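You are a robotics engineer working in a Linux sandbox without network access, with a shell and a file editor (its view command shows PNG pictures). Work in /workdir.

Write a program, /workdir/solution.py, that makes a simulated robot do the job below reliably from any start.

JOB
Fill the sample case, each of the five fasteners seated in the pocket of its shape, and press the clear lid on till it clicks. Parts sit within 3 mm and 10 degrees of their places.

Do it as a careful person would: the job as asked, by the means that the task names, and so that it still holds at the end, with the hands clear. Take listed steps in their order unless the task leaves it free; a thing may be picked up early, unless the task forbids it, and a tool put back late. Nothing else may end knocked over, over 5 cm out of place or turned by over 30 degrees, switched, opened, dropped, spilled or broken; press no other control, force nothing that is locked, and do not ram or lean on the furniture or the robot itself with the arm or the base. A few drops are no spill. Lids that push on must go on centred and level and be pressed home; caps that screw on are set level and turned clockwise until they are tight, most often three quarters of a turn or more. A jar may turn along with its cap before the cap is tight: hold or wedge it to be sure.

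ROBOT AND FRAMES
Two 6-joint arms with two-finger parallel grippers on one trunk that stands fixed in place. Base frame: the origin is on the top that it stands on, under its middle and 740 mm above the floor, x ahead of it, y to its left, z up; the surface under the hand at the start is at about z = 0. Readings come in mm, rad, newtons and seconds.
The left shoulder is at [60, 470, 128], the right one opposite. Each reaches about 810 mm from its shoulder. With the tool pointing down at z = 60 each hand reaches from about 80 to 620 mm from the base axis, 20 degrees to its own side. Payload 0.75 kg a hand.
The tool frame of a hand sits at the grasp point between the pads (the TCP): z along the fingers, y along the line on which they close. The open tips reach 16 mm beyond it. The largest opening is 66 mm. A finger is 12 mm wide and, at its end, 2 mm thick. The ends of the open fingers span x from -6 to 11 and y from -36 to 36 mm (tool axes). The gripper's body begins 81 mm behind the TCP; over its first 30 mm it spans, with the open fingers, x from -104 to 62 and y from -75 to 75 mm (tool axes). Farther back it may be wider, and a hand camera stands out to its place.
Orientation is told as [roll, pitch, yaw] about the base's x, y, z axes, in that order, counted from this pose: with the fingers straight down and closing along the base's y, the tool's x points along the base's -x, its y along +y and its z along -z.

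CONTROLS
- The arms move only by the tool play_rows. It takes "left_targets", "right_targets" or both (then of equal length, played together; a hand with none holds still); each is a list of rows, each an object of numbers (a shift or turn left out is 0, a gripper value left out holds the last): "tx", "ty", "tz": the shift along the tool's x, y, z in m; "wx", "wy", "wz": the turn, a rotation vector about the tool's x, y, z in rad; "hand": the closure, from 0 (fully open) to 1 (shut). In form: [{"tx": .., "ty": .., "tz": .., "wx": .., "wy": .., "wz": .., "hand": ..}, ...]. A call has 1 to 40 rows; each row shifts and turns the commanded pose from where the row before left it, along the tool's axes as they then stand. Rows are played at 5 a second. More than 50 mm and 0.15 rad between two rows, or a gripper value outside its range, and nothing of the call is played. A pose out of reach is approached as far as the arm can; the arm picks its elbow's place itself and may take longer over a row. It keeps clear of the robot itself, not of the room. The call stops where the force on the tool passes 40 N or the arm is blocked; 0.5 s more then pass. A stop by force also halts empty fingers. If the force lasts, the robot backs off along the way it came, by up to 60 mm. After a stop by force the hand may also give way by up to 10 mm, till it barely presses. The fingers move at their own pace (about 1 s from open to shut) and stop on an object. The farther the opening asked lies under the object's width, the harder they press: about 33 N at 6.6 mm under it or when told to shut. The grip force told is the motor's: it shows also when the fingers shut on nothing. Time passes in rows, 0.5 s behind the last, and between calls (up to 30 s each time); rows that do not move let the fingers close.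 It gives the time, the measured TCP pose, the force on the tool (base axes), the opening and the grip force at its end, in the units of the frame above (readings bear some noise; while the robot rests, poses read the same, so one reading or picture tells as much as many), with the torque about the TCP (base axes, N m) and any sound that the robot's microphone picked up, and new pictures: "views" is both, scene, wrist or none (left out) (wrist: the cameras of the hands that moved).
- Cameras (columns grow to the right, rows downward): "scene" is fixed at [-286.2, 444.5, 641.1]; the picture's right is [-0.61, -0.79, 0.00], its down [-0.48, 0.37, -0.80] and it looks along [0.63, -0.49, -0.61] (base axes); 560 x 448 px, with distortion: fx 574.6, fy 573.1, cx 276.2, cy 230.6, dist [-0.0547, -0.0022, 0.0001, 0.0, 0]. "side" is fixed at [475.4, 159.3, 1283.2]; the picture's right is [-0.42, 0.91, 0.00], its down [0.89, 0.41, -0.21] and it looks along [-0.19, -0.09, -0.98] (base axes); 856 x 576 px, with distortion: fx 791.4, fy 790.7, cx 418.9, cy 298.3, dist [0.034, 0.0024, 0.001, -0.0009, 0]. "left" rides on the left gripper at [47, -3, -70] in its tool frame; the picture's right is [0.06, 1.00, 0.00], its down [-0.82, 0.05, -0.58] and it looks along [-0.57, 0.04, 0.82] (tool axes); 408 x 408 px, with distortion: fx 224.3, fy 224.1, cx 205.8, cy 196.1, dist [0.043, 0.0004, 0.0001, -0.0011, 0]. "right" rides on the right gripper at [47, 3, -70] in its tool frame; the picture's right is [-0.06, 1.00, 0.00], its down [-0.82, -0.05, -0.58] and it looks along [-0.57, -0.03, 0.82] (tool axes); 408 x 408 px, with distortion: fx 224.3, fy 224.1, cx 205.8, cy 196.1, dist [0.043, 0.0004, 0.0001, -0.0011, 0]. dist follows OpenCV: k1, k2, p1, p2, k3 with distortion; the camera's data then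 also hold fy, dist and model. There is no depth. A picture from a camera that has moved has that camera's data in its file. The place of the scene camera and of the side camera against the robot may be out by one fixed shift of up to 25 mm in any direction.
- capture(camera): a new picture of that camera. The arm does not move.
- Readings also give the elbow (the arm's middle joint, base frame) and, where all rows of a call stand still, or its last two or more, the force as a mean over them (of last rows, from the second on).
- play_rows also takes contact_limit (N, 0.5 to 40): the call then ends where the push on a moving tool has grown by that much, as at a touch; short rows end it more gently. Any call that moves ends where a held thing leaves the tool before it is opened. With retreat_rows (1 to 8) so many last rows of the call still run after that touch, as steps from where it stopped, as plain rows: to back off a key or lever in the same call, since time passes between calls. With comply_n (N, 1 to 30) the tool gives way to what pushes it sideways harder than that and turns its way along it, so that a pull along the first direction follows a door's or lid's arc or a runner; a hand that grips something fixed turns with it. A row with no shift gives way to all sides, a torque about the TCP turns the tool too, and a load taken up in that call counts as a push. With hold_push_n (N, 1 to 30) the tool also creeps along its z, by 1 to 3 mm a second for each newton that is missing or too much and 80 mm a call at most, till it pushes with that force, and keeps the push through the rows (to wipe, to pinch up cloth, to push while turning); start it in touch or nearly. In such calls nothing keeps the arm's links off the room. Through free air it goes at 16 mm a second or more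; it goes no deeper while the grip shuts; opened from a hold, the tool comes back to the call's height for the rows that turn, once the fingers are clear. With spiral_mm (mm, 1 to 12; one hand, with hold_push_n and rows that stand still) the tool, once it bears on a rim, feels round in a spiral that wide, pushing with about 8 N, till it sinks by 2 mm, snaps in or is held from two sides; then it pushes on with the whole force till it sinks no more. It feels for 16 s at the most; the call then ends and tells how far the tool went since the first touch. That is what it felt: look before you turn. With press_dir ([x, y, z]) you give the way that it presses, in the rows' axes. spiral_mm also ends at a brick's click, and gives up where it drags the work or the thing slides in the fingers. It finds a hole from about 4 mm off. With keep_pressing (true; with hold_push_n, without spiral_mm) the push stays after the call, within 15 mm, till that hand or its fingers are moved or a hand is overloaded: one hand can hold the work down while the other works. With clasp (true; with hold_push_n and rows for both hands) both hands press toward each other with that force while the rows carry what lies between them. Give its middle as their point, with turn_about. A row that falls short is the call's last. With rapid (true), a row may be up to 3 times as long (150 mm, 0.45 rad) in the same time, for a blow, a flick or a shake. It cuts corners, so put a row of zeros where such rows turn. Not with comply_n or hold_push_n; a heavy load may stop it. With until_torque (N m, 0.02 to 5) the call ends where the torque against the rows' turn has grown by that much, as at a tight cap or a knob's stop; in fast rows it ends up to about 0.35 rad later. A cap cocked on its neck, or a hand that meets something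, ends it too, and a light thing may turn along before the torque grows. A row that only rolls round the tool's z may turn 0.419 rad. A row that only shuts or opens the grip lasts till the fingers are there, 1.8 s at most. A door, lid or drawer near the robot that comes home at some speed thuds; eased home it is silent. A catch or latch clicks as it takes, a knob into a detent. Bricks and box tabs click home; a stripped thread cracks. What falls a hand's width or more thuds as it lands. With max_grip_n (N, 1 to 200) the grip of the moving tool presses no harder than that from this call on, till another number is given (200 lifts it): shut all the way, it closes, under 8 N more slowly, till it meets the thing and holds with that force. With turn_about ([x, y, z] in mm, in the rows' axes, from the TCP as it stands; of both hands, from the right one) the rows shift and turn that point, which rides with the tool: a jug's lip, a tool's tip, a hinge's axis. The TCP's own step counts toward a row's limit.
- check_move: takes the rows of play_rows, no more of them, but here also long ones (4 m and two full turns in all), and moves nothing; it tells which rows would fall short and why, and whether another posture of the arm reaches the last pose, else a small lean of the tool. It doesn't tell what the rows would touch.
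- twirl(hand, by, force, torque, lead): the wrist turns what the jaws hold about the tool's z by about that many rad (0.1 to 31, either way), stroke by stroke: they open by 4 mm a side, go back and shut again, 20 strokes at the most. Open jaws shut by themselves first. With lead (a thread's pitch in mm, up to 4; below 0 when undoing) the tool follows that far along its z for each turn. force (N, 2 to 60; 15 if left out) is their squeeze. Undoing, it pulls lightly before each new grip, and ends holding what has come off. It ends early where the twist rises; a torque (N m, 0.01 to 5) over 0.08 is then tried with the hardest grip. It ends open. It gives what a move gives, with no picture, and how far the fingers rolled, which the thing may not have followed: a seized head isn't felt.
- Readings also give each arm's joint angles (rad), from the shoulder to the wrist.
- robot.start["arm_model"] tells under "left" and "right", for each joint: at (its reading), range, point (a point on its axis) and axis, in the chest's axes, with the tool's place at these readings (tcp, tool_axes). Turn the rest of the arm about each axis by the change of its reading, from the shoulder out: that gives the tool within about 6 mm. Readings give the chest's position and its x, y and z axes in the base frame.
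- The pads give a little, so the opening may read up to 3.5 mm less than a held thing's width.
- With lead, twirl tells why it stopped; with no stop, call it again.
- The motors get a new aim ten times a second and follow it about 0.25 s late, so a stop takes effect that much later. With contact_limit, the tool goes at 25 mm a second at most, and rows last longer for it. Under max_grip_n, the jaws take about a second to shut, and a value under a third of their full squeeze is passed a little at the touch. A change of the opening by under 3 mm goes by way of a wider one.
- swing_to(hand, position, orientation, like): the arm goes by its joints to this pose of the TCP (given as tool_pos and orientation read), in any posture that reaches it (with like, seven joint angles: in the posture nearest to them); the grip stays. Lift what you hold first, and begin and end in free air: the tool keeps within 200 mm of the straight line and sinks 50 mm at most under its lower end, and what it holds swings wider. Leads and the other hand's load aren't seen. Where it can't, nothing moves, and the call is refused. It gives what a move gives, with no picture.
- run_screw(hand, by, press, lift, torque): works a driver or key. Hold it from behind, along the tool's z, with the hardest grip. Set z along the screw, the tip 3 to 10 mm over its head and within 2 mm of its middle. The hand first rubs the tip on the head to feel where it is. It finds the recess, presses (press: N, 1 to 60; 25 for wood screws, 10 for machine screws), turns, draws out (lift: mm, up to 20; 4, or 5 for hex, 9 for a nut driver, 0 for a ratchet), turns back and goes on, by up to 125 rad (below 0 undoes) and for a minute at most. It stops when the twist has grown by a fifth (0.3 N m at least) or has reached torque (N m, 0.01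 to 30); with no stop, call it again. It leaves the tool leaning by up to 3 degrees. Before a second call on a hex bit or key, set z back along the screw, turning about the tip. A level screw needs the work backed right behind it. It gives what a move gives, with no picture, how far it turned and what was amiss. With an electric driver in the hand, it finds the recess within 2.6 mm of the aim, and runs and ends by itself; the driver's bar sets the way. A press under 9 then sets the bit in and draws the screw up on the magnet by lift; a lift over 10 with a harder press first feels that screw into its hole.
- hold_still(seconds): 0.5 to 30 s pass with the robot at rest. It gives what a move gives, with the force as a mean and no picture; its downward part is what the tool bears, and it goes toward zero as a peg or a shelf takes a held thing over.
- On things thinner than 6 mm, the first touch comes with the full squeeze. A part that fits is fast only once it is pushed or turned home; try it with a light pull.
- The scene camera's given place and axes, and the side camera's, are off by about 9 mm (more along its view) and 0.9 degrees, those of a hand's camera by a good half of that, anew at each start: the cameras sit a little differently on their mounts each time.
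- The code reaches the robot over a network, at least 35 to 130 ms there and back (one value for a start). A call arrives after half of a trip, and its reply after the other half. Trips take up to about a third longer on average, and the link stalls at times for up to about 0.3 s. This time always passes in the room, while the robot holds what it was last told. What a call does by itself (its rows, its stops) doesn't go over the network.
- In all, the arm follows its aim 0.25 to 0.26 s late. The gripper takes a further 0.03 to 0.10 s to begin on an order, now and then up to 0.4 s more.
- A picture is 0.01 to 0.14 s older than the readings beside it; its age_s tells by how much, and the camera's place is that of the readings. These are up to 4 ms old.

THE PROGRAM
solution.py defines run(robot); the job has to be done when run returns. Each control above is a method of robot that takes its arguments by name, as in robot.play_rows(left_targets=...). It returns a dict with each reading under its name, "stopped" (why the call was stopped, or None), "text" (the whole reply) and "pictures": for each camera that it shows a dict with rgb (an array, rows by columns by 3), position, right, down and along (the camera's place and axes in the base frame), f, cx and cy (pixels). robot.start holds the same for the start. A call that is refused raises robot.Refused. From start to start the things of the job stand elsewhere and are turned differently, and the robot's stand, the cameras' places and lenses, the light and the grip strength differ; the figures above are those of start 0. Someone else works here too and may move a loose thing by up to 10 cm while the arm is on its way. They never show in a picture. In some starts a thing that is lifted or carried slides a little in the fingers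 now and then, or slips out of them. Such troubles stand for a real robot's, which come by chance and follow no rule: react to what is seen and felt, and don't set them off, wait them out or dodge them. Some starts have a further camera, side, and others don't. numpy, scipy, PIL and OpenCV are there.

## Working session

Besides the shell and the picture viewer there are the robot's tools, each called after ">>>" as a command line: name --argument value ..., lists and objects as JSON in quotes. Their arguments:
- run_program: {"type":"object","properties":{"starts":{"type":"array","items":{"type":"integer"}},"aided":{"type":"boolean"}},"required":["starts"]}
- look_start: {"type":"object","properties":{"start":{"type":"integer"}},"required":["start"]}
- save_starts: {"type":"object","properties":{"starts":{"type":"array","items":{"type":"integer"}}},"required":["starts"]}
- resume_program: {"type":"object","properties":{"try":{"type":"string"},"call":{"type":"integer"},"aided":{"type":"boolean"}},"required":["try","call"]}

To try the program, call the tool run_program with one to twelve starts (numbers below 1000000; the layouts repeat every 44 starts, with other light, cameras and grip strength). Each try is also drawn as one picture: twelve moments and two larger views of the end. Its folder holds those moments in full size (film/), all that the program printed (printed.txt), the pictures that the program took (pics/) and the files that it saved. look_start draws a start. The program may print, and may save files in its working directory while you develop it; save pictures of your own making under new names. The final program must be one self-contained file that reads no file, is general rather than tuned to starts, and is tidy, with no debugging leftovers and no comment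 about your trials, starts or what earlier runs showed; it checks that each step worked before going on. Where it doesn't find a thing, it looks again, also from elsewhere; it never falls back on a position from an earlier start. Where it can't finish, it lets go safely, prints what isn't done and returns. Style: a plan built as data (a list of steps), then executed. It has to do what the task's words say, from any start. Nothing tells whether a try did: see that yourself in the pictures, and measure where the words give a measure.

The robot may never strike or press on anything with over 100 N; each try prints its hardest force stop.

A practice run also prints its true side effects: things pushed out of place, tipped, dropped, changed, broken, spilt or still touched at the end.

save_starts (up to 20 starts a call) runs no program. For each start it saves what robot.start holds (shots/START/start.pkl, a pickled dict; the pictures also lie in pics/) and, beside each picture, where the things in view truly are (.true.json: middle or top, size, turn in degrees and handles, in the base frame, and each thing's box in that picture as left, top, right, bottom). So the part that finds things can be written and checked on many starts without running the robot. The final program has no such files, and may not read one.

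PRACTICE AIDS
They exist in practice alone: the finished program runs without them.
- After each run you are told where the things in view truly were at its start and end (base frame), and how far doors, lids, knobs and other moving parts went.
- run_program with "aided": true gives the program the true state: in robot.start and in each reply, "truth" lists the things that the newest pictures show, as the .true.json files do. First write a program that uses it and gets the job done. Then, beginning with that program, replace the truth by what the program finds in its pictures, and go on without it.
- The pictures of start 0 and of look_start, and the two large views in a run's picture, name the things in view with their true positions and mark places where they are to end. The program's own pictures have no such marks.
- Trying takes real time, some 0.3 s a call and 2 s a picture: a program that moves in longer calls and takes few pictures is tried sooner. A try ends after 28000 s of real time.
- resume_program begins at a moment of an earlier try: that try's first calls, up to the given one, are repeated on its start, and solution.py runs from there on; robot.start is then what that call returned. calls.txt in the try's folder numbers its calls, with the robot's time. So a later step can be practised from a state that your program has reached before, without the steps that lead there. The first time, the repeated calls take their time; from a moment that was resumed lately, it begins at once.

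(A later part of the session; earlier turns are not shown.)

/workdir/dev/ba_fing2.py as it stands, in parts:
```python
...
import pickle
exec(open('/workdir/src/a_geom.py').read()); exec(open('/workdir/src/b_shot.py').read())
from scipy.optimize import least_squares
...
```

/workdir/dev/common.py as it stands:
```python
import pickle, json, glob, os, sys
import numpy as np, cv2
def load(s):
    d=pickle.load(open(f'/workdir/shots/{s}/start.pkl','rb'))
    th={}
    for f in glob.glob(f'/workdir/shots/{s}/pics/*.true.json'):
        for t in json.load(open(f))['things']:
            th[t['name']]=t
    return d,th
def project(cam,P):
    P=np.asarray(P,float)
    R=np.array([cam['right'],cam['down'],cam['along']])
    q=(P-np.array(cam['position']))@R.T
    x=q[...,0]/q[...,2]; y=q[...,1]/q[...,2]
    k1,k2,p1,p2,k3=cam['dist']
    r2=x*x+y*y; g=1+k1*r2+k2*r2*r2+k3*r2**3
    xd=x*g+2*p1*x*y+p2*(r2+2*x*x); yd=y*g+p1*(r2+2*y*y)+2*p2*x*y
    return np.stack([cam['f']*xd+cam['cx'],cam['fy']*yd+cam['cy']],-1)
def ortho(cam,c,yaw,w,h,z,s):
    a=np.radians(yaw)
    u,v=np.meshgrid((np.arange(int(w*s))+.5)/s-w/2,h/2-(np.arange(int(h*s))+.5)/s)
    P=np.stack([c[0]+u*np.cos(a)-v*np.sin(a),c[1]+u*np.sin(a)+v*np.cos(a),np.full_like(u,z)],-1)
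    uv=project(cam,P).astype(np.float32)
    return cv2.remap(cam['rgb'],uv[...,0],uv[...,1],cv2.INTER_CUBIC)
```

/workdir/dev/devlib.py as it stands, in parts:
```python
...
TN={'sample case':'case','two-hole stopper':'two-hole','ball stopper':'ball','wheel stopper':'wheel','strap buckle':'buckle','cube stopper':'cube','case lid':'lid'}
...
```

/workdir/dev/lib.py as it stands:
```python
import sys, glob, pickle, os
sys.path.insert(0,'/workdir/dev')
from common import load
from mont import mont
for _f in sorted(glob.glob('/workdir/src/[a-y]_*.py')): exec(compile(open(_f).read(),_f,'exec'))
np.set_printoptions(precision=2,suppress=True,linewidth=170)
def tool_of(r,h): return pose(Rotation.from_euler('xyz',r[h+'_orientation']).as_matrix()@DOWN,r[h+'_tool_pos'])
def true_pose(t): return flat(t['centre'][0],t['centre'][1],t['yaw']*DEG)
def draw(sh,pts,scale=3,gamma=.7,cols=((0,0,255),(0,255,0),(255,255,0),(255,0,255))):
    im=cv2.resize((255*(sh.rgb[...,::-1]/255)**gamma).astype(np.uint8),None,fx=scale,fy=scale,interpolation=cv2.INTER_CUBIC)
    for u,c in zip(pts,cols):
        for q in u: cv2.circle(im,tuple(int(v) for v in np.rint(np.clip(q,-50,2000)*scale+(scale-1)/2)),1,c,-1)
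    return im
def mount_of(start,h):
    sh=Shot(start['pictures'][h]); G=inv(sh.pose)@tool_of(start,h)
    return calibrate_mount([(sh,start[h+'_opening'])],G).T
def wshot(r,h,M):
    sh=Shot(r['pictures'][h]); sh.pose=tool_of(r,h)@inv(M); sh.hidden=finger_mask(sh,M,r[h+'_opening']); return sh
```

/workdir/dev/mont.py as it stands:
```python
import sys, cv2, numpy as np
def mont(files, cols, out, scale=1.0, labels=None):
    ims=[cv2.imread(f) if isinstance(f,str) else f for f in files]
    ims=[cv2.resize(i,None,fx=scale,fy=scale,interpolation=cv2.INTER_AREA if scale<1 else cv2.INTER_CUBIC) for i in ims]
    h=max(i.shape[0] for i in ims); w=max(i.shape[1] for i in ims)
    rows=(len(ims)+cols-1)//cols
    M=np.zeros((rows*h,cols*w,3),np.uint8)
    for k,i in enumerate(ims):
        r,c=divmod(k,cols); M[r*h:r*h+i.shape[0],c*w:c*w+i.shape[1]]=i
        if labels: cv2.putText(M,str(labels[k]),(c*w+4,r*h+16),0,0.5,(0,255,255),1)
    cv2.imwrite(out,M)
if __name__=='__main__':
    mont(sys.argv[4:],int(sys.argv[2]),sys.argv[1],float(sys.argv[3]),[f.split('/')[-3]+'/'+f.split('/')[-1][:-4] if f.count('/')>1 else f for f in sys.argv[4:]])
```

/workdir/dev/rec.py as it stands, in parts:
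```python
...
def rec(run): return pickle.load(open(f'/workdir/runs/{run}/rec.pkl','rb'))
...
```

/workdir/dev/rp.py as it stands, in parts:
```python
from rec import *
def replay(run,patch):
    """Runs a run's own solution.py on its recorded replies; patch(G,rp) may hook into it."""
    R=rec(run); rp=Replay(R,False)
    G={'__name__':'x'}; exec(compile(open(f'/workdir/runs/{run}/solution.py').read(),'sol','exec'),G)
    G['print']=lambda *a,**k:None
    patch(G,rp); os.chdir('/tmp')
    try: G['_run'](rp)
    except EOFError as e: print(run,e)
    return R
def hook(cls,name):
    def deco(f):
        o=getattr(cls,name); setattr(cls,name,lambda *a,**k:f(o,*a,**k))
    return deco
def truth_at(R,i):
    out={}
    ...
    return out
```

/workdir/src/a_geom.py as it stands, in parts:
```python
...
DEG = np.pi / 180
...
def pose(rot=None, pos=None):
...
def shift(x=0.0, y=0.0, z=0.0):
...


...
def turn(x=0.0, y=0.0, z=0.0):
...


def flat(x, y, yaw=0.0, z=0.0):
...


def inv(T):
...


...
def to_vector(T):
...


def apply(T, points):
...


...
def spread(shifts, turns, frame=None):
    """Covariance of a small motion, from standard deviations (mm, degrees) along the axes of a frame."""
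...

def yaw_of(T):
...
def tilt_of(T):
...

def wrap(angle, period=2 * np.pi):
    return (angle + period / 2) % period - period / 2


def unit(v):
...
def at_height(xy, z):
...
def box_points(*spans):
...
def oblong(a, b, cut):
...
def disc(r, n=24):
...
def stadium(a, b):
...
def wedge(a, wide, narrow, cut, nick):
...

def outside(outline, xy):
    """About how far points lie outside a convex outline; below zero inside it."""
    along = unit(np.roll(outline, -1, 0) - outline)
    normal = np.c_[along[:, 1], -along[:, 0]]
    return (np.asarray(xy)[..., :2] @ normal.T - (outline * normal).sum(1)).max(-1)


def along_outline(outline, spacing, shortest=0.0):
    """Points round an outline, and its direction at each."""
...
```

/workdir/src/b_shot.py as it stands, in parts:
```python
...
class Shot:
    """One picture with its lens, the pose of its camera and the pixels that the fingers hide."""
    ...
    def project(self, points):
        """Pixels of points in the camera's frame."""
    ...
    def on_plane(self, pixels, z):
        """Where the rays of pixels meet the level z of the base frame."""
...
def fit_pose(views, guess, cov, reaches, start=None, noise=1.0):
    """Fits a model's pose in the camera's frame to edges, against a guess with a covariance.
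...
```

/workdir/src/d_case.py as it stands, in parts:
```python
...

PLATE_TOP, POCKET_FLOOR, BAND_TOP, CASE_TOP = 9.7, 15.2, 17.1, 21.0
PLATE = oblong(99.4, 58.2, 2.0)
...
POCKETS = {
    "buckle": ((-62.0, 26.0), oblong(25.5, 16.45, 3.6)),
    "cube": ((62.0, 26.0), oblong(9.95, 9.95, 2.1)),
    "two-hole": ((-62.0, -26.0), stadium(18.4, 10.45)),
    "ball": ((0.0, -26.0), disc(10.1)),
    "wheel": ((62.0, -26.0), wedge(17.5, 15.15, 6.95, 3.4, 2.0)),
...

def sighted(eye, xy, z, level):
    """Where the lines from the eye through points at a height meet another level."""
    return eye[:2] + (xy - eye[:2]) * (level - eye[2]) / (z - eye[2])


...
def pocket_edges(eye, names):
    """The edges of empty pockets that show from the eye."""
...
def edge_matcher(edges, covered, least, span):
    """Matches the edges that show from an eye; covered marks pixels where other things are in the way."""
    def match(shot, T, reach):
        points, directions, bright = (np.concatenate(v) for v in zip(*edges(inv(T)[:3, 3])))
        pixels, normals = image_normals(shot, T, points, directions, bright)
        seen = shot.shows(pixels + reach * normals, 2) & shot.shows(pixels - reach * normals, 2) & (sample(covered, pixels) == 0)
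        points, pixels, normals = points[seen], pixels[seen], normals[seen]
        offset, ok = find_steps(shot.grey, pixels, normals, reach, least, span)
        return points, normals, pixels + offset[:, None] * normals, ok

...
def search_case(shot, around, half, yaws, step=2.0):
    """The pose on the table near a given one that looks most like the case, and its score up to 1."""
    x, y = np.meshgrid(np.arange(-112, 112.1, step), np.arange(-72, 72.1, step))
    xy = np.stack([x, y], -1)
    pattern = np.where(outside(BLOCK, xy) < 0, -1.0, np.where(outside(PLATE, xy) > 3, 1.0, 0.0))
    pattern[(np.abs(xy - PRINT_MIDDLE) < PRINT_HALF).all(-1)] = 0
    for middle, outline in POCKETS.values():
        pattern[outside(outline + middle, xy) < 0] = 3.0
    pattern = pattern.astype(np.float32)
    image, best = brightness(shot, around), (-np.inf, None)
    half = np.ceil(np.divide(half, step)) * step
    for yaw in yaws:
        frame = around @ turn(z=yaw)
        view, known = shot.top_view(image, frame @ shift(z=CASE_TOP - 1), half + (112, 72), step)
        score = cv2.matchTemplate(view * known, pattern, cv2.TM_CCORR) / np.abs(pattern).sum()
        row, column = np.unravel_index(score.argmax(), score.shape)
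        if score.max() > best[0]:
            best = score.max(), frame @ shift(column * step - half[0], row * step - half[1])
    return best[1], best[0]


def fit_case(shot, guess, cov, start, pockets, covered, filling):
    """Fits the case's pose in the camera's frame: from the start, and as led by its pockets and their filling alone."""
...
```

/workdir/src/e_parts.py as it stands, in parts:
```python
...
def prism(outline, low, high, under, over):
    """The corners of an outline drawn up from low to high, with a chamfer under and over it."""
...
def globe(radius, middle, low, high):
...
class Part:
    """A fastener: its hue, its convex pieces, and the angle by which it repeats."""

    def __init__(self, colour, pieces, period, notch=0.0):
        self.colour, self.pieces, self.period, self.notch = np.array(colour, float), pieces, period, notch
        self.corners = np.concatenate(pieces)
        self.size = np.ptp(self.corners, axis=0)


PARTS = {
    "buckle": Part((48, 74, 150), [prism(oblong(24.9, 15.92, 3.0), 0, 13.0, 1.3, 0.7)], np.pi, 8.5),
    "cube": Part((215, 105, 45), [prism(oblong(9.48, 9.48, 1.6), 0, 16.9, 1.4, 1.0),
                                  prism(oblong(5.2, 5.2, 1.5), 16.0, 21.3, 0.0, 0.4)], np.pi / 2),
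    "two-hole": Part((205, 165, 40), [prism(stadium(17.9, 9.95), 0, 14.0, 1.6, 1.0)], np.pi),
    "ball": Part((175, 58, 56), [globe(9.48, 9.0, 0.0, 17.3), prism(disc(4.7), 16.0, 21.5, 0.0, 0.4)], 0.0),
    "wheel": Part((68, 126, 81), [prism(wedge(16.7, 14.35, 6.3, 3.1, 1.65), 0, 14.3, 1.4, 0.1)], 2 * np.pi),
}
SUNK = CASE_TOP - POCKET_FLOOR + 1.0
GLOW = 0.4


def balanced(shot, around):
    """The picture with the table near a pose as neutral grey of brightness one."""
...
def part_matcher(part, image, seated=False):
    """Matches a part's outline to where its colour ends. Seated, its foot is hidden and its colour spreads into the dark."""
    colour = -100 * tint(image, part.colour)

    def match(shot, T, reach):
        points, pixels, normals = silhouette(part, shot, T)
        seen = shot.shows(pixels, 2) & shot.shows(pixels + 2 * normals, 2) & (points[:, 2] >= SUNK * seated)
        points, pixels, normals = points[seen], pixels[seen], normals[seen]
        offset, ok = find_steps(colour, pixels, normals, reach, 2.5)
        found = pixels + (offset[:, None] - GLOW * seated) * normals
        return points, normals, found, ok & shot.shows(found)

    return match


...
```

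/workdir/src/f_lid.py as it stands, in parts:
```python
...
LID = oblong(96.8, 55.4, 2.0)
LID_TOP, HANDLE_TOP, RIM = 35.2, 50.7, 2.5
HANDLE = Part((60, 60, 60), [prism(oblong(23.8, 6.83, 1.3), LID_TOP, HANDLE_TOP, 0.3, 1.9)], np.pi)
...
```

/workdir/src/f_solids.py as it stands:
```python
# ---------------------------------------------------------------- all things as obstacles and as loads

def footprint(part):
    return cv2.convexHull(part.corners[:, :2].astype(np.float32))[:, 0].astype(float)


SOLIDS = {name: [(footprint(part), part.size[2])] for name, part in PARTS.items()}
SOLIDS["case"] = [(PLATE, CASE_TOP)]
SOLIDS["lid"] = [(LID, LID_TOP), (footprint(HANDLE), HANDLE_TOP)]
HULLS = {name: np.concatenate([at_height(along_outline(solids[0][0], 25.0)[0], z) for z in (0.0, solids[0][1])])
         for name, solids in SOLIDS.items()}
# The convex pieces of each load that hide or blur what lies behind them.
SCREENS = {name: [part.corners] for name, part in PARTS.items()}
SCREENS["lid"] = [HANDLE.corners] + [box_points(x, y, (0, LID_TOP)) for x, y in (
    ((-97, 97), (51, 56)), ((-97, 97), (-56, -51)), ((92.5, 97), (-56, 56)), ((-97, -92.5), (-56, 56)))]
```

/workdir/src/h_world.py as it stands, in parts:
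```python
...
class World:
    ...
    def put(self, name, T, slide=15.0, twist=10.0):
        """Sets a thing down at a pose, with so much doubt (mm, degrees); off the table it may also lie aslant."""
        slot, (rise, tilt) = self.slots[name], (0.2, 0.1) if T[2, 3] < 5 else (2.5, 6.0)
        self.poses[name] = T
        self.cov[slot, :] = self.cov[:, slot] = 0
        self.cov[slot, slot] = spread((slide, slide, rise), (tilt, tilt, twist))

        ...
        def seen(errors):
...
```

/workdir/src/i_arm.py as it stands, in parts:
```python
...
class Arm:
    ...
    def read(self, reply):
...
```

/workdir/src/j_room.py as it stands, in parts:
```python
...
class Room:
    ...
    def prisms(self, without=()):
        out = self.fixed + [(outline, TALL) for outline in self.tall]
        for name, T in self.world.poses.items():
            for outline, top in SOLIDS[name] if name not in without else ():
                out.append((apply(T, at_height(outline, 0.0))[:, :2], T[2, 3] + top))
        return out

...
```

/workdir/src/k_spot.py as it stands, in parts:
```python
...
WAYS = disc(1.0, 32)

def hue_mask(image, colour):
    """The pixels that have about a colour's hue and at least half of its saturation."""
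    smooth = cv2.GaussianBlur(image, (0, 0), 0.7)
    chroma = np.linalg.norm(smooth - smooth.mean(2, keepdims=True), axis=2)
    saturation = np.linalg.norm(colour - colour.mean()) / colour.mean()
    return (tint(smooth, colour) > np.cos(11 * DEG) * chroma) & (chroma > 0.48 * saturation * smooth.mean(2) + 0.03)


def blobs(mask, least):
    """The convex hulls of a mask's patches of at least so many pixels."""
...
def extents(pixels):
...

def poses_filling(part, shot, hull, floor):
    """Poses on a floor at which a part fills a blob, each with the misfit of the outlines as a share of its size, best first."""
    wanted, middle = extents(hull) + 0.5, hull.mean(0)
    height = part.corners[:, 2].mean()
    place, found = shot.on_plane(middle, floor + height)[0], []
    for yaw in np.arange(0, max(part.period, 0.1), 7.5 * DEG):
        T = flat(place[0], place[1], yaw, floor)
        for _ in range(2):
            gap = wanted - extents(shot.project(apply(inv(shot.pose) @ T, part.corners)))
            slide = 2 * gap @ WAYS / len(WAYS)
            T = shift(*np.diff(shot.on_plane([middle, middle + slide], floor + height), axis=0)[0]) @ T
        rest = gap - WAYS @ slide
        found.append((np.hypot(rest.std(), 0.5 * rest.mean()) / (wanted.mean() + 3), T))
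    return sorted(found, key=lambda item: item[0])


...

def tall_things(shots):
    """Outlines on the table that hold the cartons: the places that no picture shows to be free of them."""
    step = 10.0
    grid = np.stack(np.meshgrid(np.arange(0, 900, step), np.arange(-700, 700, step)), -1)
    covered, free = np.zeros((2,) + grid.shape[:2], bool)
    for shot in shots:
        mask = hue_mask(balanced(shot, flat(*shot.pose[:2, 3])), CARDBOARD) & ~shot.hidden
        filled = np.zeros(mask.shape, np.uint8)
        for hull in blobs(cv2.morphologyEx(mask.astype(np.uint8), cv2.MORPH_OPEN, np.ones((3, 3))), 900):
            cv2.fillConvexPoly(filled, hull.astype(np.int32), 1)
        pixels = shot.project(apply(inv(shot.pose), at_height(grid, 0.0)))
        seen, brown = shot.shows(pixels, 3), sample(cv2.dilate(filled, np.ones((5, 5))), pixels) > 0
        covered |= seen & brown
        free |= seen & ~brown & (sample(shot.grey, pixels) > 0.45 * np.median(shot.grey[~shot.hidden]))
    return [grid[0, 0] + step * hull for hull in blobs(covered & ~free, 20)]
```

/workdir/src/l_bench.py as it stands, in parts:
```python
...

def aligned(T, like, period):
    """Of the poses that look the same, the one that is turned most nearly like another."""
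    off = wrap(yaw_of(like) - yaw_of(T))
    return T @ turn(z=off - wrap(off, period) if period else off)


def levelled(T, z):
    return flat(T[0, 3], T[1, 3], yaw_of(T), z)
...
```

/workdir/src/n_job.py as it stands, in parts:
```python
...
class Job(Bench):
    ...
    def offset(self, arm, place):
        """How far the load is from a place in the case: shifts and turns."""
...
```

>>> run_program --starts '[0,4]' --aided true

```text
start 0: the program ran to its end; ended at 197 s after 181 calls; force stops 0; side effects: none; picture: runs/028_start0/film.png
truly, at the start (base frame, mm): sample case middle [331.0, 87.0, 11.0], turned -101.0 degrees; two-hole stopper middle [422.0, 258.0, 7.0], turned 169.0 degrees; ball stopper middle [358.0, -152.0, 11.0], turned 45.0 degrees; wheel stopper middle [249.0, 350.0, 7.0], turned -31.0 degrees; strap buckle middle [152.0, 162.0, 7.0], turned -61.0 degrees; cube stopper middle [510.0, 232.0, 11.0], turned 61.0 degrees; case lid middle [481.0, 93.0, 25.0], turned -89.0 degrees; scrap tray middle [335.0, -280.0, 13.0], turned -90.0 degrees; stock carton middle [655.0, 150.0, 50.0], turned -93.0 degrees; stock carton middle [645.0, 420.0, 60.0], turned -88.0 degrees; dispenser foot middle [325.0, -480.0, 49.0], turned -90.0 degrees
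truly, at the end (base frame, mm): sample case middle [331.0, 85.0, 11.0], turned -101.0 degrees; two-hole stopper middle [422.0, 258.0, 7.0], turned 169.0 degrees; ball stopper middle [358.0, -152.0, 11.0], turned 45.0 degrees; wheel stopper middle [249.0, 350.0, 7.0], turned -31.0 degrees; strap buckle middle [152.0, 162.0, 7.0], turned -61.0 degrees; cube stopper middle [510.0, 232.0, 11.0], turned 61.0 degrees; case lid middle [481.0, 93.0, 25.0], turned -89.0 degrees; dispenser foot middle [325.0, -480.0, 49.0], turned -90.0 degrees; scrap tray middle [335.0, -280.0, 13.0], turned -90.0 degrees; leaflet middle [604.0, -480.0, 133.0], turned -90.0 degrees; stock carton middle [655.0, 150.0, 50.0], turned -93.0 degrees; spool middle [305.0, -650.0, 29.0], turned -90.0 degrees; empty spool middle [415.0, -720.0, 29.0], turned -90.0 degrees; stock carton middle [645.0, 420.0, 60.0], turned -88.0 degrees
0 True True tip heights x=-6,-1,9,11: [1.92 1.91 1.88 1.88] [(3.8, np.float64(2.8)), (2.8, np.float64(2.3)), (2.6, np.float64(2.0)), (2.2, np.float64(2.5)), (2.0, np.float64(8.5)), (2.0, np.float64(9.0)), (2.0, np.float64(11.3))]
-30 True True tip heights x=-6,-1,9,11: [0.   2.55 7.66 8.68] [(4.3, np.float64(6.2)), (4.2, np.float64(7.8)), (4.2, np.float64(8.9)), (4.2, np.float64(10.2)), (4.6, np.float64(9.6)), (4.6, np.float64(10.0)), (4.6, np.float64(12.0))]
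-15 True True tip heights x=-6,-1,9,11: [0.63 1.92 4.52 5.04] [(5.1, np.float64(3.2)), (4.5, np.float64(2.6)), (3.5, np.float64(2.7)), (3.1, np.float64(4.3)), (3.0, np.float64(7.1)), (2.8, np.float64(9.8)), (2.9, np.float64(11.4))]
15 True True tip heights x=-6,-1,9,11: [5.81 4.51 1.93 1.42] [(4.4, np.float64(2.2)), (3.9, np.float64(2.4)), (3.7, np.float64(6.3)), (3.6, np.float64(7.5)), (3.6, np.float64(8.4)), (3.6, np.float64(9.8)), (3.6, np.float64(12.0))]
30 True True tip heights x=-6,-1,9,11: [9.53 7.02 2.02 1.02] [(5.4, np.float64(3.0)), (5.3, np.float64(5.4)), (5.3, np.float64(6.7)), (5.3, np.float64(7.1)), (5.3, np.float64(8.5)), (5.3, np.float64(9.7)), (5.4, np.float64(12.6))]
45 True True tip heights x=-6,-1,9,11: [12.43  8.82  1.6   0.16] [(6.7, np.float64(6.1)), (6.6, np.float64(8.2)), (6.6, np.float64(7.2)), (6.7, np.float64(9.5)), (6.7, np.float64(8.4)), (6.3, np.float64(10.3)), (6.4, np.float64(12.4))]

start 4: the program ran to its end; ended at 170 s after 164 calls; force stops 0; side effects: none; picture: runs/028_start4/film.png
truly, at the start (base frame, mm): sample case middle [199.0, 101.0, 11.0], turned -52.0 degrees; two-hole stopper middle [470.0, 77.0, 7.0], turned 169.0 degrees; ball stopper middle [495.0, 18.0, 11.0], turned -33.0 degrees; wheel stopper middle [282.0, 387.0, 7.0], turned 36.0 degrees; strap buckle middle [396.0, -11.0, 7.0], turned -172.0 degrees; cube stopper middle [297.0, 263.0, 11.0], turned 69.0 degrees; case lid middle [452.0, 234.0, 25.0], turned -90.0 degrees; spool middle [305.0, -650.0, 29.0], turned -90.0 degrees; empty spool middle [415.0, -720.0, 29.0], turned -90.0 degrees; dispenser foot middle [325.0, -480.0, 49.0], turned -90.0 degrees; leaflet middle [604.0, -480.0, 133.0], turned -90.0 degrees; stock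 carton middle [655.0, 150.0, 50.0], turned -93.0 degrees; stock carton middle [645.0, 420.0, 60.0], turned -88.0 degrees; scrap tray middle [335.0, -280.0, 13.0], turned -90.0 degrees
truly, at the end (base frame, mm): sample case middle [199.0, 101.0, 11.0], turned -52.0 degrees; two-hole stopper middle [470.0, 77.0, 7.0], turned 169.0 degrees; ball stopper middle [495.0, 18.0, 11.0], turned -33.0 degrees; wheel stopper middle [282.0, 387.0, 7.0], turned 36.0 degrees; strap buckle middle [396.0, -11.0, 7.0], turned -172.0 degrees; cube stopper middle [297.0, 263.0, 11.0], turned 69.0 degrees; case lid middle [452.0, 234.0, 25.0], turned -90.0 degrees; spool middle [305.0, -650.0, 29.0], turned -90.0 degrees; empty spool middle [415.0, -720.0, 29.0], turned -90.0 degrees; dispenser foot middle [325.0, -480.0, 49.0], turned -90.0 degrees; leaflet middle [604.0, -480.0, 133.0], turned -90.0 degrees; scrap tray middle [335.0, -280.0, 13.0], turned -90.0 degrees; stock carton middle [655.0, 150.0, 50.0], turned -93.0 degrees
0 True True tip heights x=-6,-1,9,11: [1.46 1.5  1.56 1.58] [(3.6, np.float64(2.3)), (3.3, np.float64(1.4)), (3.2, np.float64(3.1)), (2.0, np.float64(2.4)), (1.5, np.float64(5.9)), (1.5, np.float64(9.9)), (1.5, np.float64(11.4))]
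-30 True True tip heights x=-6,-1,9,11: [-0.69  1.79  6.74  7.73] [(3.7, np.float64(2.4)), (3.6, np.float64(4.2)), (3.5, np.float64(8.2)), (3.5, np.float64(8.2)), (3.5, np.float64(9.7)), (3.5, np.float64(10.2)), (3.5, np.float64(11.5))]
-15 True True tip heights x=-6,-1,9,11: [0.53 1.85 4.5  5.03] [(4.7, np.float64(3.5)), (4.1, np.float64(3.6)), (3.0, np.float64(3.1)), (2.8, np.float64(6.5)), (2.8, np.float64(9.1)), (2.8, np.float64(9.4)), (2.8, np.float64(14.2))]
15 True True tip heights x=-6,-1,9,11: [5.55 4.26 1.68 1.17] [(6.1, np.float64(3.2)), (5.1, np.float64(3.6)), (4.9, np.float64(3.1)), (4.7, np.float64(3.5)), (3.7, np.float64(2.9)), (3.4, np.float64(5.9)), (3.4, np.float64(11.4))]
30 True True tip heights x=-6,-1,9,11: [9.2  6.68 1.64 0.63] [(6.3, np.float64(3.2)), (5.1, np.float64(4.4)), (5.1, np.float64(5.8)), (5.1, np.float64(6.9)), (5.0, np.float64(9.4)), (5.0, np.float64(9.8)), (5.0, np.float64(11.7))]
45 True True tip heights x=-6,-1,9,11: [12.01  8.46  1.36 -0.06] [(6.2, np.float64(4.8)), (6.2, np.float64(5.2)), (6.2, np.float64(7.1)), (6.2, np.float64(7.6)), (6.2, np.float64(9.3)), (6.1, np.float64(10.0)), (6.1, np.float64(11.8))]
```

```bash
cd /workdir/dev && python - <<'EOF'
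import json,glob
t=json.load(open(glob.glob('/workdir/shots/0/pics/*scene.true.json')[0]))
for x in (t if isinstance(t,list) else t.get('things',t)): print(x['name'],x.get('size'),x.get('centre'))
EOF
cat > t53.py <<'EOF'
from rp import *
import sys
rows={}
for d in sum((sorted(glob.glob(f'/workdir/runs/{p}_*')) for p in sys.argv[1:]),[]):
    R=rec(os.path.basename(d))
    for n in R['notes']:
        if n['name']!='case' or not n['loads'] or n['share']<.55: continue
        r=R['log'][n['i']-1][2]; tr={TN.get(t['name']):t for t in r.get('truth') or []}
        name,L=n['loads'][0]
        if name not in tr or 'case' not in tr: continue
        h=25.35 if name=='lid' else PARTS[name].size[2]/2
        est=apply(inv(n['T'])@L,(0,0,h))
        tru=apply(inv(true_pose(tr['case'])),tr[name]['centre'])
        if tru[2]>75 or np.linalg.norm(est-tru)>6: continue
        eye=inv(n['T'])[:3,3]; u=unit((eye-est)[:2]); e=est-tru
        rows.setdefault((name,tru[2]-h<32),[]).append((e[:2]@u,np.cross(u,e[:2]),e[2],e[0],e[1]))
for k in sorted(rows): a=np.array(rows[k]); print(k,len(a),'toward eye, side, z, x, y: mean',a.mean(0),'sd',a.std(0))
EOF
python t53.py 025 026 2>&1 | grep -v Warn | grep -v cross
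```

```text
sample case [200.0, 118.0, 21.0] [331.0, 87.0, 11.0]
two-hole stopper [36.0, 20.0, 14.0] [422.0, 258.0, 7.0]
ball stopper [19.0, 19.0, 21.0] [358.0, -152.0, 11.0]
wheel stopper [34.0, 28.0, 14.0] [249.0, 350.0, 7.0]
strap buckle [50.0, 32.0, 13.0] [152.0, 162.0, 7.0]
cube stopper [19.0, 19.0, 21.0] [510.0, 232.0, 11.0]
case lid [193.0, 111.0, 50.0] [481.0, 93.0, 25.0]
scrap tray [140.0, 140.0, 25.0] [335.0, -280.0, 13.0]
stock carton [180.0, 120.0, 100.0] [655.0, 150.0, 50.0]
stock carton [220.0, 140.0, 120.0] [645.0, 420.0, 60.0]
dispenser foot [130.0, 130.0, 98.0] [325.0, -480.0, 49.0]
('ball', np.False_) 6 toward eye, side, z, x, y: mean [-0.02  0.07  0.91 -0.06 -0.27] sd [0.5  0.61 0.37 0.34 0.67]
('ball', np.True_) 11 toward eye, side, z, x, y: mean [-0.11 -0.29  1.13  0.09 -0.23] sd [0.83 0.52 0.34 0.79 0.61]
('buckle', np.False_) 10 toward eye, side, z, x, y: mean [-0.16 -0.04  1.47  0.17 -0.13] sd [0.36 0.46 0.43 0.4  0.4 ]
('buckle', np.True_) 20 toward eye, side, z, x, y: mean [-0.1   0.02  1.59  0.15  0.08] sd [0.93 0.38 0.4  0.88 0.47]
('cube', np.False_) 9 toward eye, side, z, x, y: mean [-0.08 -0.35  1.07  0.34 -0.21] sd [0.57 0.73 0.63 0.8  0.44]
('cube', np.True_) 18 toward eye, side, z, x, y: mean [-0.07 -0.27  1.33  0.61 -0.02] sd [0.68 0.81 0.65 0.73 0.53]
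('lid', np.False_) 5 toward eye, side, z, x, y: mean [-0.59  0.14  1.23  0.14 -0.19] sd [0.35 0.3  0.25 0.67 0.28]
('lid', np.True_) 10 toward eye, side, z, x, y: mean [-0.42  0.03  1.13  0.1  -0.31] sd [0.38 0.44 0.36 0.5  0.4 ]
('two-hole', np.False_) 10 toward eye, side, z, x, y: mean [0.16 0.03 1.73 0.17 0.01] sd [0.53 0.34 0.34 0.53 0.35]
('two-hole', np.True_) 18 toward eye, side, z, x, y: mean [ 0.31  0.21  1.87  0.04 -0.27] sd [0.5  0.51 0.48 0.57 0.51]
('wheel', np.False_) 6 toward eye, side, z, x, y: mean [ 0.28 -0.16  0.53 -0.18 -0.27] sd [0.63 0.64 0.39 0.64 0.64]
('wheel', np.True_) 12 toward eye, side, z, x, y: mean [ 0.22 -0.    0.67 -0.03 -0.21] sd [0.77 0.68 0.57 0.68 0.76]
```

```bash
cd /workdir && mkdir -p bak && cp -r src bak/src_026 && python - <<'EOF'
import re
s=open('src/d_case.py').read()
s=s.replace("PLATE_TOP, POCKET_FLOOR, BAND_TOP, CASE_TOP = 9.7, 15.2, 17.1, 21.0",
"PLATE_TOP, POCKET_FLOOR, BAND_TOP, EDGE_TOP, CASE_TOP = 8.4, 15.2, 15.8, 19.7, 21.2")
head,rest=s.split("def sighted",1)
rest=rest.replace("shift(z=CASE_TOP - 1)","shift(z=EDGE_TOP)").replace("CASE_TOP","EDGE_TOP")
open('src/d_case.py','w').write(head+"def sighted"+rest)
EOF
cd dev && cat > t54.py <<'EOF'
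"""Seated parts seen from far views: offsets against the case fitted without them, as a function of the view direction."""
from rp import *
import sys
data=[]
for d in sum((sorted(glob.glob(f'/workdir/runs/{p}_*')) for p in ('025','026')),[]):
    R=rec(os.path.basename(d)); seen=set()
    for n in R['notes']:
        if n['name']!='case' or n['loads'] or n['share']<.55 or not n['seated'] or n['i'] in seen: continue
        seen.add(n['i']); r=R['log'][n['i']-1][2]
        for h,p in r['pictures'].items():
            tr={TN.get(t['name']):t for t in r.get('truth') or []}
            data.append((d[-11:],n,{k:v for k,v in p.items()},tr))
pickle.dump(data,open('/tmp/seatviews.pkl','wb')); print(len(data))
EOF
python t54.py; cat > t55.py <<'EOF'
from rp import *
data=pickle.load(open('/tmp/seatviews.pkl','rb'))
rows={}
for d,n,p,tr in data:
    sh=Shot(p); sh.pose=n['pose']; sh.hidden=np.unpackbits(n['hidden'])[:408*408].reshape(408,408)>0
    T0=n['T']@shift(z=1.3); im=balanced(sh,levelled(sh.pose@T0,0))
    chroma=np.ptp(cv2.GaussianBlur(im,(0,0),1.0),axis=2); cov=cv2.dilate((chroma>.16).astype(np.uint8),np.ones((7,7)))
    f=fit_case(sh,n['guess']@shift(z=1.3),n['cov']+spread((1,1,1),(0,0,.3)),T0,[k for k in POCKETS if k not in n['seated']],cov,[])
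    for k,pl in n['seated'].items():
        if k not in tr or tr[k]['centre'][2]>(26 if k in('cube','ball') else 22): continue
        g=fit_pose([(sh,part_matcher(PARTS[k],im,True))],f.T@pl,spread((1.5,1.5,.05),(.3,.3,4)),(8,5,3,2))
        if g.share<.8 or g.good<25: continue
        o=(inv(f.T)@g.T)[:2,3]-POCKETS[k][0]; eye=inv(f.T)[:3,3]; v=(eye[:2]-POCKETS[k][0])/(eye[2]-28)
        rows.setdefault(k,[]).append((*o,*v,eye[2],len(n['seated'])))
for k,a in rows.items():
    a=np.array(a); A=np.zeros((2*len(a),3)); A[0::2,0]=1; A[1::2,1]=1; A[:,2]=a[:,2:4].ravel(); b=a[:,:2].ravel()
    x=np.linalg.lstsq(A,b,rcond=None)[0]; print(k,len(a),'dx dy, -dz:',x,'sd',(b-A@x).reshape(-1,2).std(0),'raw',a[:,:2].std(0))
EOF
python t55.py
```

```text
74Traceback (most recent call last):
  File "/workdir/dev/t55.py", line 8, in <module>
    f=fit_case(sh,n['guess']@shift(z=1.3),n['cov']+spread((1,1,1),(0,0,.3)),T0,[k for k in POCKETS if k not in n['seated']],cov,[])
  File "/workdir/src/d_case.py", line 100, in fit_case
    led = fit_pose(inner, guess, cov, (8, 6, 4), start)
  File "/workdir/src/b_shot.py", line 131, in fit_pose
    rows, errors = np.concatenate(rows), np.concatenate(errors)
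                   ~~~~~~~~~~~~~~^^^^^^
ValueError: need at least one array to concatenate
```

```bash
cd /workdir/dev && sed -i "s/^    f=fit_case(sh.*/    emp=[k for k in POCKETS if k not in n['seated']]; f=fit_pose([(sh,edge_matcher(border_edges,cov,2.,3))]+([(sh,edge_matcher(lambda e:pocket_edges(e,emp),cov,3.5,1))] if emp else []),n['guess']@shift(z=1.3),n['cov']+spread((1,1,.5),(0,0,.3)),(5,3,2),T0)/" t55.py && python t55.py
```

```text
buckle 42 dx dy, -dz: [ 0.18 -0.34  0.97] sd [0.27 0.46] raw [0.54 0.61]
cube 32 dx dy, -dz: [0.09 0.06 1.37] sd [0.62 0.36] raw [0.73 0.69]
two-hole 25 dx dy, -dz: [ 0.36 -0.16  0.95] sd [0.24 0.32] raw [0.5  0.36]
ball 29 dx dy, -dz: [-0.43 -0.05  0.96] sd [0.87 0.75] raw [0.89 0.82]
wheel 27 dx dy, -dz: [-0.13 -0.11  1.86] sd [0.64 0.24] raw [0.87 0.53]
```

```bash
cd /workdir/dev && cat > t56.py <<'EOF'
from rp import *
import lib,sys
data=pickle.load(open('/tmp/seatviews.pkl','rb'))
lib.GLOW=0.0
rows={}
for d,n,p,tr in data:
    sh=Shot(p); sh.pose=n['pose']; sh.hidden=np.unpackbits(n['hidden'])[:408*408].reshape(408,408)>0
    T0=n['T']@shift(z=1.3); im=balanced(sh,levelled(sh.pose@T0,0))
    chroma=np.ptp(cv2.GaussianBlur(im,(0,0),1.0),axis=2); cov=cv2.dilate((chroma>.16).astype(np.uint8),np.ones((7,7)))
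    emp=[k for k in POCKETS if k not in n['seated']]; f=fit_pose([(sh,edge_matcher(border_edges,cov,2.,3))]+([(sh,edge_matcher(lambda e:pocket_edges(e,emp),cov,3.5,1))] if emp else []),n['guess']@shift(z=1.3),n['cov']+spread((1,1,.5),(0,0,.3)),(5,3,2),T0)
    for k,pl in n['seated'].items():
        if k not in tr or tr[k]['centre'][2]>(26 if k in('cube','ball') else 22): continue
        m=part_matcher(PARTS[k],im,True)
        g=fit_pose([(sh,m)],f.T@pl,spread((1.5,1.5,.05),(.3,.3,4)),(8,5,3,2))
        if g.share<.8 or g.good<25: continue
        pts,nr,px,ok=m(sh,g.T,2); e=((px-sh.project(apply(g.T,pts)))*nr).sum(1)[ok]; x=np.linalg.lstsq(np.c_[nr[ok],np.ones(ok.sum())][np.abs(e)<1.2],e[np.abs(e)<1.2],rcond=None)[0]
        o=(inv(f.T)@g.T)[:2,3]-POCKETS[k][0]; eye=inv(f.T)[:3,3]; v=(eye[:2]-POCKETS[k][0])/(eye[2]-28)
        rows.setdefault((k,eye[2]>190),[]).append((*o,*v,eye[2],x[2]))
for k,a in sorted(rows.items()):
    a=np.array(a); A=np.zeros((2*len(a),3)); A[0::2,0]=1; A[1::2,1]=1; A[:,2]=a[:,2:4].ravel(); b=a[:,:2].ravel()
    x=np.linalg.lstsq(A,b,rcond=None)[0]; print(k,len(a),'dx dy, -dz:',x,'sd',(b-A@x).reshape(-1,2).std(0),'raw',a[:,:2].std(0),'glow %.2f'%a[:,5].mean())
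EOF
python t56.py
```

```text
('ball', np.False_) 12 dx dy, -dz: [-0.4  -0.01  0.66] sd [0.74 0.86] raw [0.78 0.87] glow 0.22
('ball', np.True_) 17 dx dy, -dz: [-0.44 -0.12  0.73] sd [0.94 0.69] raw [0.92 0.74] glow 0.16
('buckle', np.False_) 18 dx dy, -dz: [ 0.21 -0.28  0.47] sd [0.36 0.52] raw [0.47 0.54] glow 0.15
('buckle', np.True_) 24 dx dy, -dz: [ 0.1  -0.28  0.4 ] sd [0.28 0.45] raw [0.32 0.48] glow -0.01
('cube', np.False_) 16 dx dy, -dz: [0.12 0.02 0.86] sd [0.76 0.33] raw [0.83 0.49] glow 0.27
('cube', np.True_) 16 dx dy, -dz: [0.16 0.17 1.01] sd [0.35 0.35] raw [0.39 0.47] glow 0.12
('two-hole', np.False_) 11 dx dy, -dz: [ 0.34 -0.25  0.55] sd [0.23 0.4 ] raw [0.34 0.4 ] glow 0.58
('two-hole', np.True_) 15 dx dy, -dz: [ 0.27 -0.3   0.27] sd [0.23 0.26] raw [0.28 0.24] glow 0.14
('wheel', np.False_) 9 dx dy, -dz: [0.01 0.1  1.43] sd [0.88 0.26] raw [1.1  0.62] glow 0.27
('wheel', np.True_) 18 dx dy, -dz: [-0.05 -0.2   0.64] sd [0.53 0.28] raw [0.54 0.28] glow 0.12
```

```bash
cd /workdir && python - <<'EOF'
s=open('src/d_case.py').read()
s=s.replace("= 8.4, 15.2, 15.8, 19.7, 21.2","= 8.55, 15.0, 15.95, 19.85, 21.4")
open('src/d_case.py','w').write(s)
s=open('src/e_parts.py').read()
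s=s.replace("GLOW = 0.4\n","").replace("(offset[:, None] - GLOW * seated) * normals","offset[:, None] * normals").replace("Seated, its foot is hidden and its colour spreads into the dark.","Seated, its foot is hidden.").replace("SUNK = CASE_TOP - POCKET_FLOOR + 1.0","SUNK = CASE_TOP - POCKET_FLOOR + 0.5")
open('src/e_parts.py','w').write(s)
EOF
cd dev && python - <<'EOF'
from rec import *
R=rec('026_start10'); ims=[]
for i in (359,362,376):
    r=R['log'][i-1][2]; M=mount_of(R['start'],'left'); sh=wshot(r,'left',M); im=balanced(sh,flat(240,160)); d=cv2.GaussianBlur(im.max(2),(0,0),.7)
    ims.append(cv2.applyColorMap(np.clip(d*255,0,255).astype(np.uint8)//16*16,cv2.COLORMAP_TURBO))
    p=sh.project(apply(inv(sh.pose),(243,158,65))); print(i,p)
cv2.imwrite('/workdir/view/a.png',cv2.resize(np.hstack(ims),None,fx=1.3,fy=1.3))
EOF
```

```text
359 [193.92 118.48]
362 [197.62 124.04]
376 [218.89  44.26]
```

View /workdir/view/a.png

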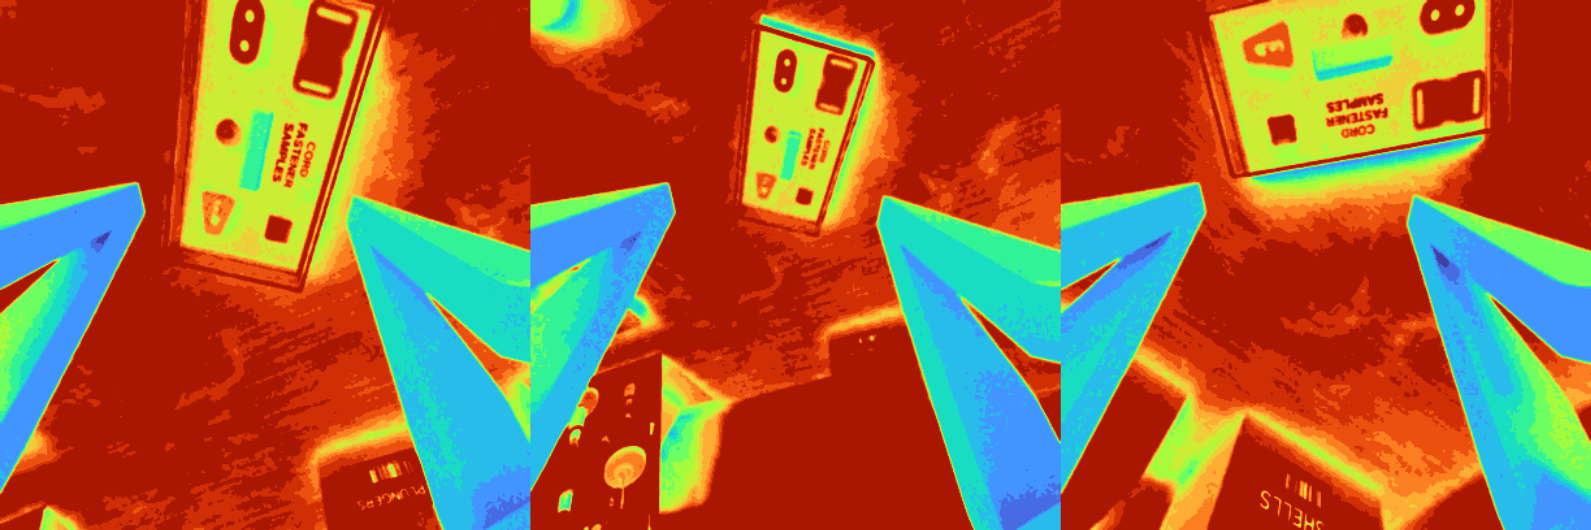

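```bash
cd /workdir && python - <<'EOF'
def sub(path,*pairs):
    s=open(path).read()
    for a,b in zip(pairs[::2],pairs[1::2]):
        assert s.count(a)==1,(path,a,s.count(a))
        s=s.replace(a,b)
    open(path,'w').write(s)
open('dev/ed.py','w').write('''def sub(path,*pairs):
    s=open('/workdir/src/'+path).read()
    for a,b in zip(pairs[::2],pairs[1::2]):
        assert s.count(a)==1,(path,a,s.count(a))
        s=s.replace(a,b)
    open('/workdir/src/'+path,'w').write(s)
''')
sub('src/a_geom.py',
'''def wrap(angle''','''def stands(T):
    """Whether a thing at this pose stands upright on the table."""
    return T[2, 3] < 3 and tilt_of(T) < 3 * DEG


def twist_between(A, B):
    return np.linalg.norm(to_vector(inv(A) @ B)[3:])


def wrap(angle''',
'''def outside(outline, xy):''','''def footprint(points):
    return cv2.convexHull(np.rint(2 * points[:, :2]).astype(np.int32))[:, 0] / 2


def outside(outline, xy):''')
sub('src/e_parts.py',
'''    """A fastener: its hue, its convex pieces, and the angle by which it repeats."""

    def __init__(self, colour, pieces, period, notch=0.0):
        self.colour, self.pieces, self.period, self.notch = np.array(colour, float), pieces, period, notch
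        self.corners = np.concatenate(pieces)
        self.size = np.ptp(self.corners, axis=0)
''','''    """A fastener: its hue, its convex pieces, the angle by which it repeats, and the turns by which it may topple."""

    def __init__(self, colour, pieces, period, notch=0.0, topples=()):
        self.colour, self.pieces, self.period, self.notch = np.array(colour, float), pieces, period, notch
        self.corners = np.concatenate(pieces)
        self.size = np.ptp(self.corners, axis=0)
        self.rests = [np.eye(4)] + [shift(z=-apply(T, self.corners)[:, 2].min()) @ T for T in topples]
''',
'''PARTS = {
    "buckle": Part((48, 74, 150), [prism(oblong(24.9, 15.92, 3.0), 0, 13.0, 1.3, 0.7)], np.pi, 8.5),
    "cube": Part((215, 105, 45), [prism(oblong(9.48, 9.48, 1.6), 0, 16.9, 1.4, 1.0),
                                  prism(oblong(5.2, 5.2, 1.5), 16.0, 21.3, 0.0, 0.4)], np.pi / 2),
    "two-hole": Part((205, 165, 40), [prism(stadium(17.9, 9.95), 0, 14.0, 1.6, 1.0)], np.pi),
    "ball": Part((175, 58, 56), [globe(9.48, 9.0, 0.0, 17.3), prism(disc(4.7), 16.0, 21.5, 0.0, 0.4)], 0.0),
    "wheel": Part((68, 126, 81), [prism(wedge(16.7, 14.35, 6.3, 3.1, 1.65), 0, 14.3, 1.4, 0.1)], 2 * np.pi),
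}''','''PARTS = {
    "buckle": Part((48, 74, 150), [prism(oblong(24.9, 15.92, 3.0), 0, 13.0, 1.3, 0.7)], np.pi, 8.5),
    "wheel": Part((68, 126, 81), [prism(wedge(16.7, 14.35, 6.3, 3.1, 1.65), 0, 14.0, 1.4, 0.1)], 2 * np.pi),
    "two-hole": Part((205, 165, 40), [prism(stadium(17.9, 9.95), 0, 14.0, 1.6, 1.0)], np.pi),
    "cube": Part((215, 105, 45), [prism(oblong(9.48, 9.48, 1.6), 0, 16.9, 1.4, 1.0),
                                  prism(oblong(5.2, 5.2, 1.5), 16.0, 21.3, 0.0, 0.4)], np.pi / 2, topples=[turn(y=90 * DEG)]),
    "ball": Part((175, 58, 56), [globe(9.48, 9.0, 0.0, 17.3), prism(disc(4.7), 16.0, 21.5, 0.0, 0.4)], 0.0,
                 topples=[turn(y=114 * DEG), turn(y=75 * DEG)]),
}''')
open('src/f_solids.py','w').write('''# ---------------------------------------------------------------- all things as obstacles and as loads

def outermost(points):
    """The few points that stand out farthest, all round."""
    return points[np.unique((points @ box_points(*[(-16, 16)] * 3).T).argmax(0))]


def slab(outline, top):
    return np.concatenate([at_height(np.r_[outline, along_outline(outline, 25.0, 5.0)[0]], z) for z in (0.0, top)])


SOLIDS = {name: [outermost(part.corners)] for name, part in PARTS.items()}
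SOLIDS["case"] = [slab(PLATE, CASE_TOP)]
SOLIDS["lid"] = [slab(LID, LID_TOP), outermost(HANDLE.corners)]
HULLS = {name: solids[0] for name, solids in SOLIDS.items()}
# The convex pieces of each load that hide or blur what lies behind them.
SCREENS = {name: [part.corners] for name, part in PARTS.items()}
SCREENS["lid"] = [HANDLE.corners] + [box_points(x, y, (0, LID_TOP)) for x, y in (
    ((-97, 97), (51, 56)), ((-97, 97), (-56, -51)), ((92.5, 97), (-56, 56)), ((-97, -92.5), (-56, 56)))]


''')
sub('src/h_world.py',
'''with so much doubt (mm, degrees); off the table it may also lie aslant."""
        slot, (rise, tilt) = self.slots[name], (0.2, 0.1) if T[2, 3] < 5 else (2.5, 6.0)''',
'''with so much doubt (mm, degrees); unless it stands, its height and tilt are in doubt too."""
        slot, (rise, tilt) = self.slots[name], (0.2, 0.1) if stands(T) else (4.0, 10.0)''',
'''spread((slide, slide, rise), (tilt, tilt, twist))''','''spread((slide, slide, rise), (tilt, tilt, twist), pose(T[:3, :3].T))''')
sub('src/j_room.py',
'''            for outline, top in SOLIDS[name] if name not in without else ():
                out.append((apply(T, at_height(outline, 0.0))[:, :2], T[2, 3] + top))
''','''            for points in SOLIDS[name] if name not in without else ():
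                out.append((footprint(apply(T, points)), apply(T, points)[:, 2].max()))
''')
s=open('src/k_spot.py').read()
a=s.index('def poses_filling'); b=s.index('def tall_things')
s=s[:a]+'''def poses_filling(part, rest, shot, hull):
    """Slides and turns a resting part till it fills a blob; gives poses, with the outlines' misfit as a share of its size."""
    wanted, middle, corners = extents(hull) + 0.5, hull.mean(0), apply(rest, part.corners)
    height = corners[:, 2].mean()
    place = shot.on_plane(middle, height)[0]
    for yaw in np.arange(0, 2 * np.pi if tilt_of(rest) else max(part.period, 0.1), 7.5 * DEG):
        T = flat(place[0], place[1], yaw)
        for _ in range(2):
            gap = wanted - extents(shot.project(apply(inv(shot.pose) @ T, corners)))
            slide = 2 * gap @ WAYS / len(WAYS)
            T = shift(*np.diff(shot.on_plane([middle, middle + slide], height), axis=0)[0]) @ T
        left = gap - WAYS @ slide
        yield np.hypot(left.std(), 0.5 * left.mean()) / (wanted.mean() + 3), T @ rest


def spot_part(part, shot, masks, shelves, rests):
    """Poses at which a part would fill a blob, on the table or on a shelf (outline, height), each with its misfit."""
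    found = []
    for hull in [hull for mask in masks for hull in blobs(mask & ~shot.hidden, 12)]:
        place = shot.on_plane(hull.mean(0), part.corners[:, 2].mean())[0]
        radius = extents(hull).mean() * apply(inv(shot.pose), place)[2] / shot.focal[0]
        if 0.55 < 2 * radius / part.size.mean() < 2.0 and -80 < place[0] < 720 and abs(place[1]) < 620:
            floors = [top for outline, top in shelves if outside(outline, shot.on_plane(hull.mean(0), top)[0]) < 10]
            for rest in [shift(z=floor) @ rest for floor in [0.0, *floors] for rest in rests]:
                poses = sorted(poses_filling(part, rest, shot, hull), key=lambda item: item[0])
                found += [item for item in poses if item[0] < min(2 * poses[0][0] + 0.02, 0.2)]
    return found


def distinct(found, period):
    """The best few of some poses with misfits, leaving out those much like a better one."""
    out = []
    for misfit, T in sorted(found, key=lambda item: item[0]):
        if len(out) < 8 and all(np.linalg.norm((T - U)[:3, 3]) > 8 or twist_between(aligned(T, U, period), U) > 20 * DEG for _, U in out):
            out.append((misfit, T))
    return out


def spot(name, shot, around, shelves, toppled):
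    """Poses in the base frame that a thing might have in a picture, each with its misfit, the likeliest first."""
    if name == "case":
        T, score = search_case(shot, flat(*around[:2, 3]), (260, 260), np.arange(0, 360, 6) * DEG, 4.0)
        found = [search_case(shot, T @ turn(z=flip), (8, 8), np.arange(-4, 4.1, 1.0) * DEG) for flip in (0, np.pi)]
        return distinct([(0.15 * (1 - score), T) for T, score in found if score > 0.2], 2 * np.pi)
    image = balanced(shot, flat(*around[:2, 3]))
    if name == "lid":
        part, light = HANDLE, cv2.GaussianBlur(image.max(2), (0, 0), 0.7)
        masks = [light < level for level in (0.6, 0.54, 0.48, 0.42, 0.35)]
    else:
        part, masks = PARTS[name], [hue_mask(image, PARTS[name].colour)]
    return distinct(spot_part(part, shot, masks, shelves, part.rests if toppled else part.rests[:1]), part.period)


'''+s[b:]
s=s.replace('''def hue_mask''','''def aligned(T, like, period):
    """Of the poses that look the same, the one that is turned most nearly like another."""
    off = yaw_of(inv(T) @ like) if tilt_of(T) < 45 * DEG else 0.0
    return T @ turn(z=off - wrap(off, period) if period else off)


def hue_mask''')
open('src/k_spot.py','w').write(s)
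EOF
```

```text
(no output)
```

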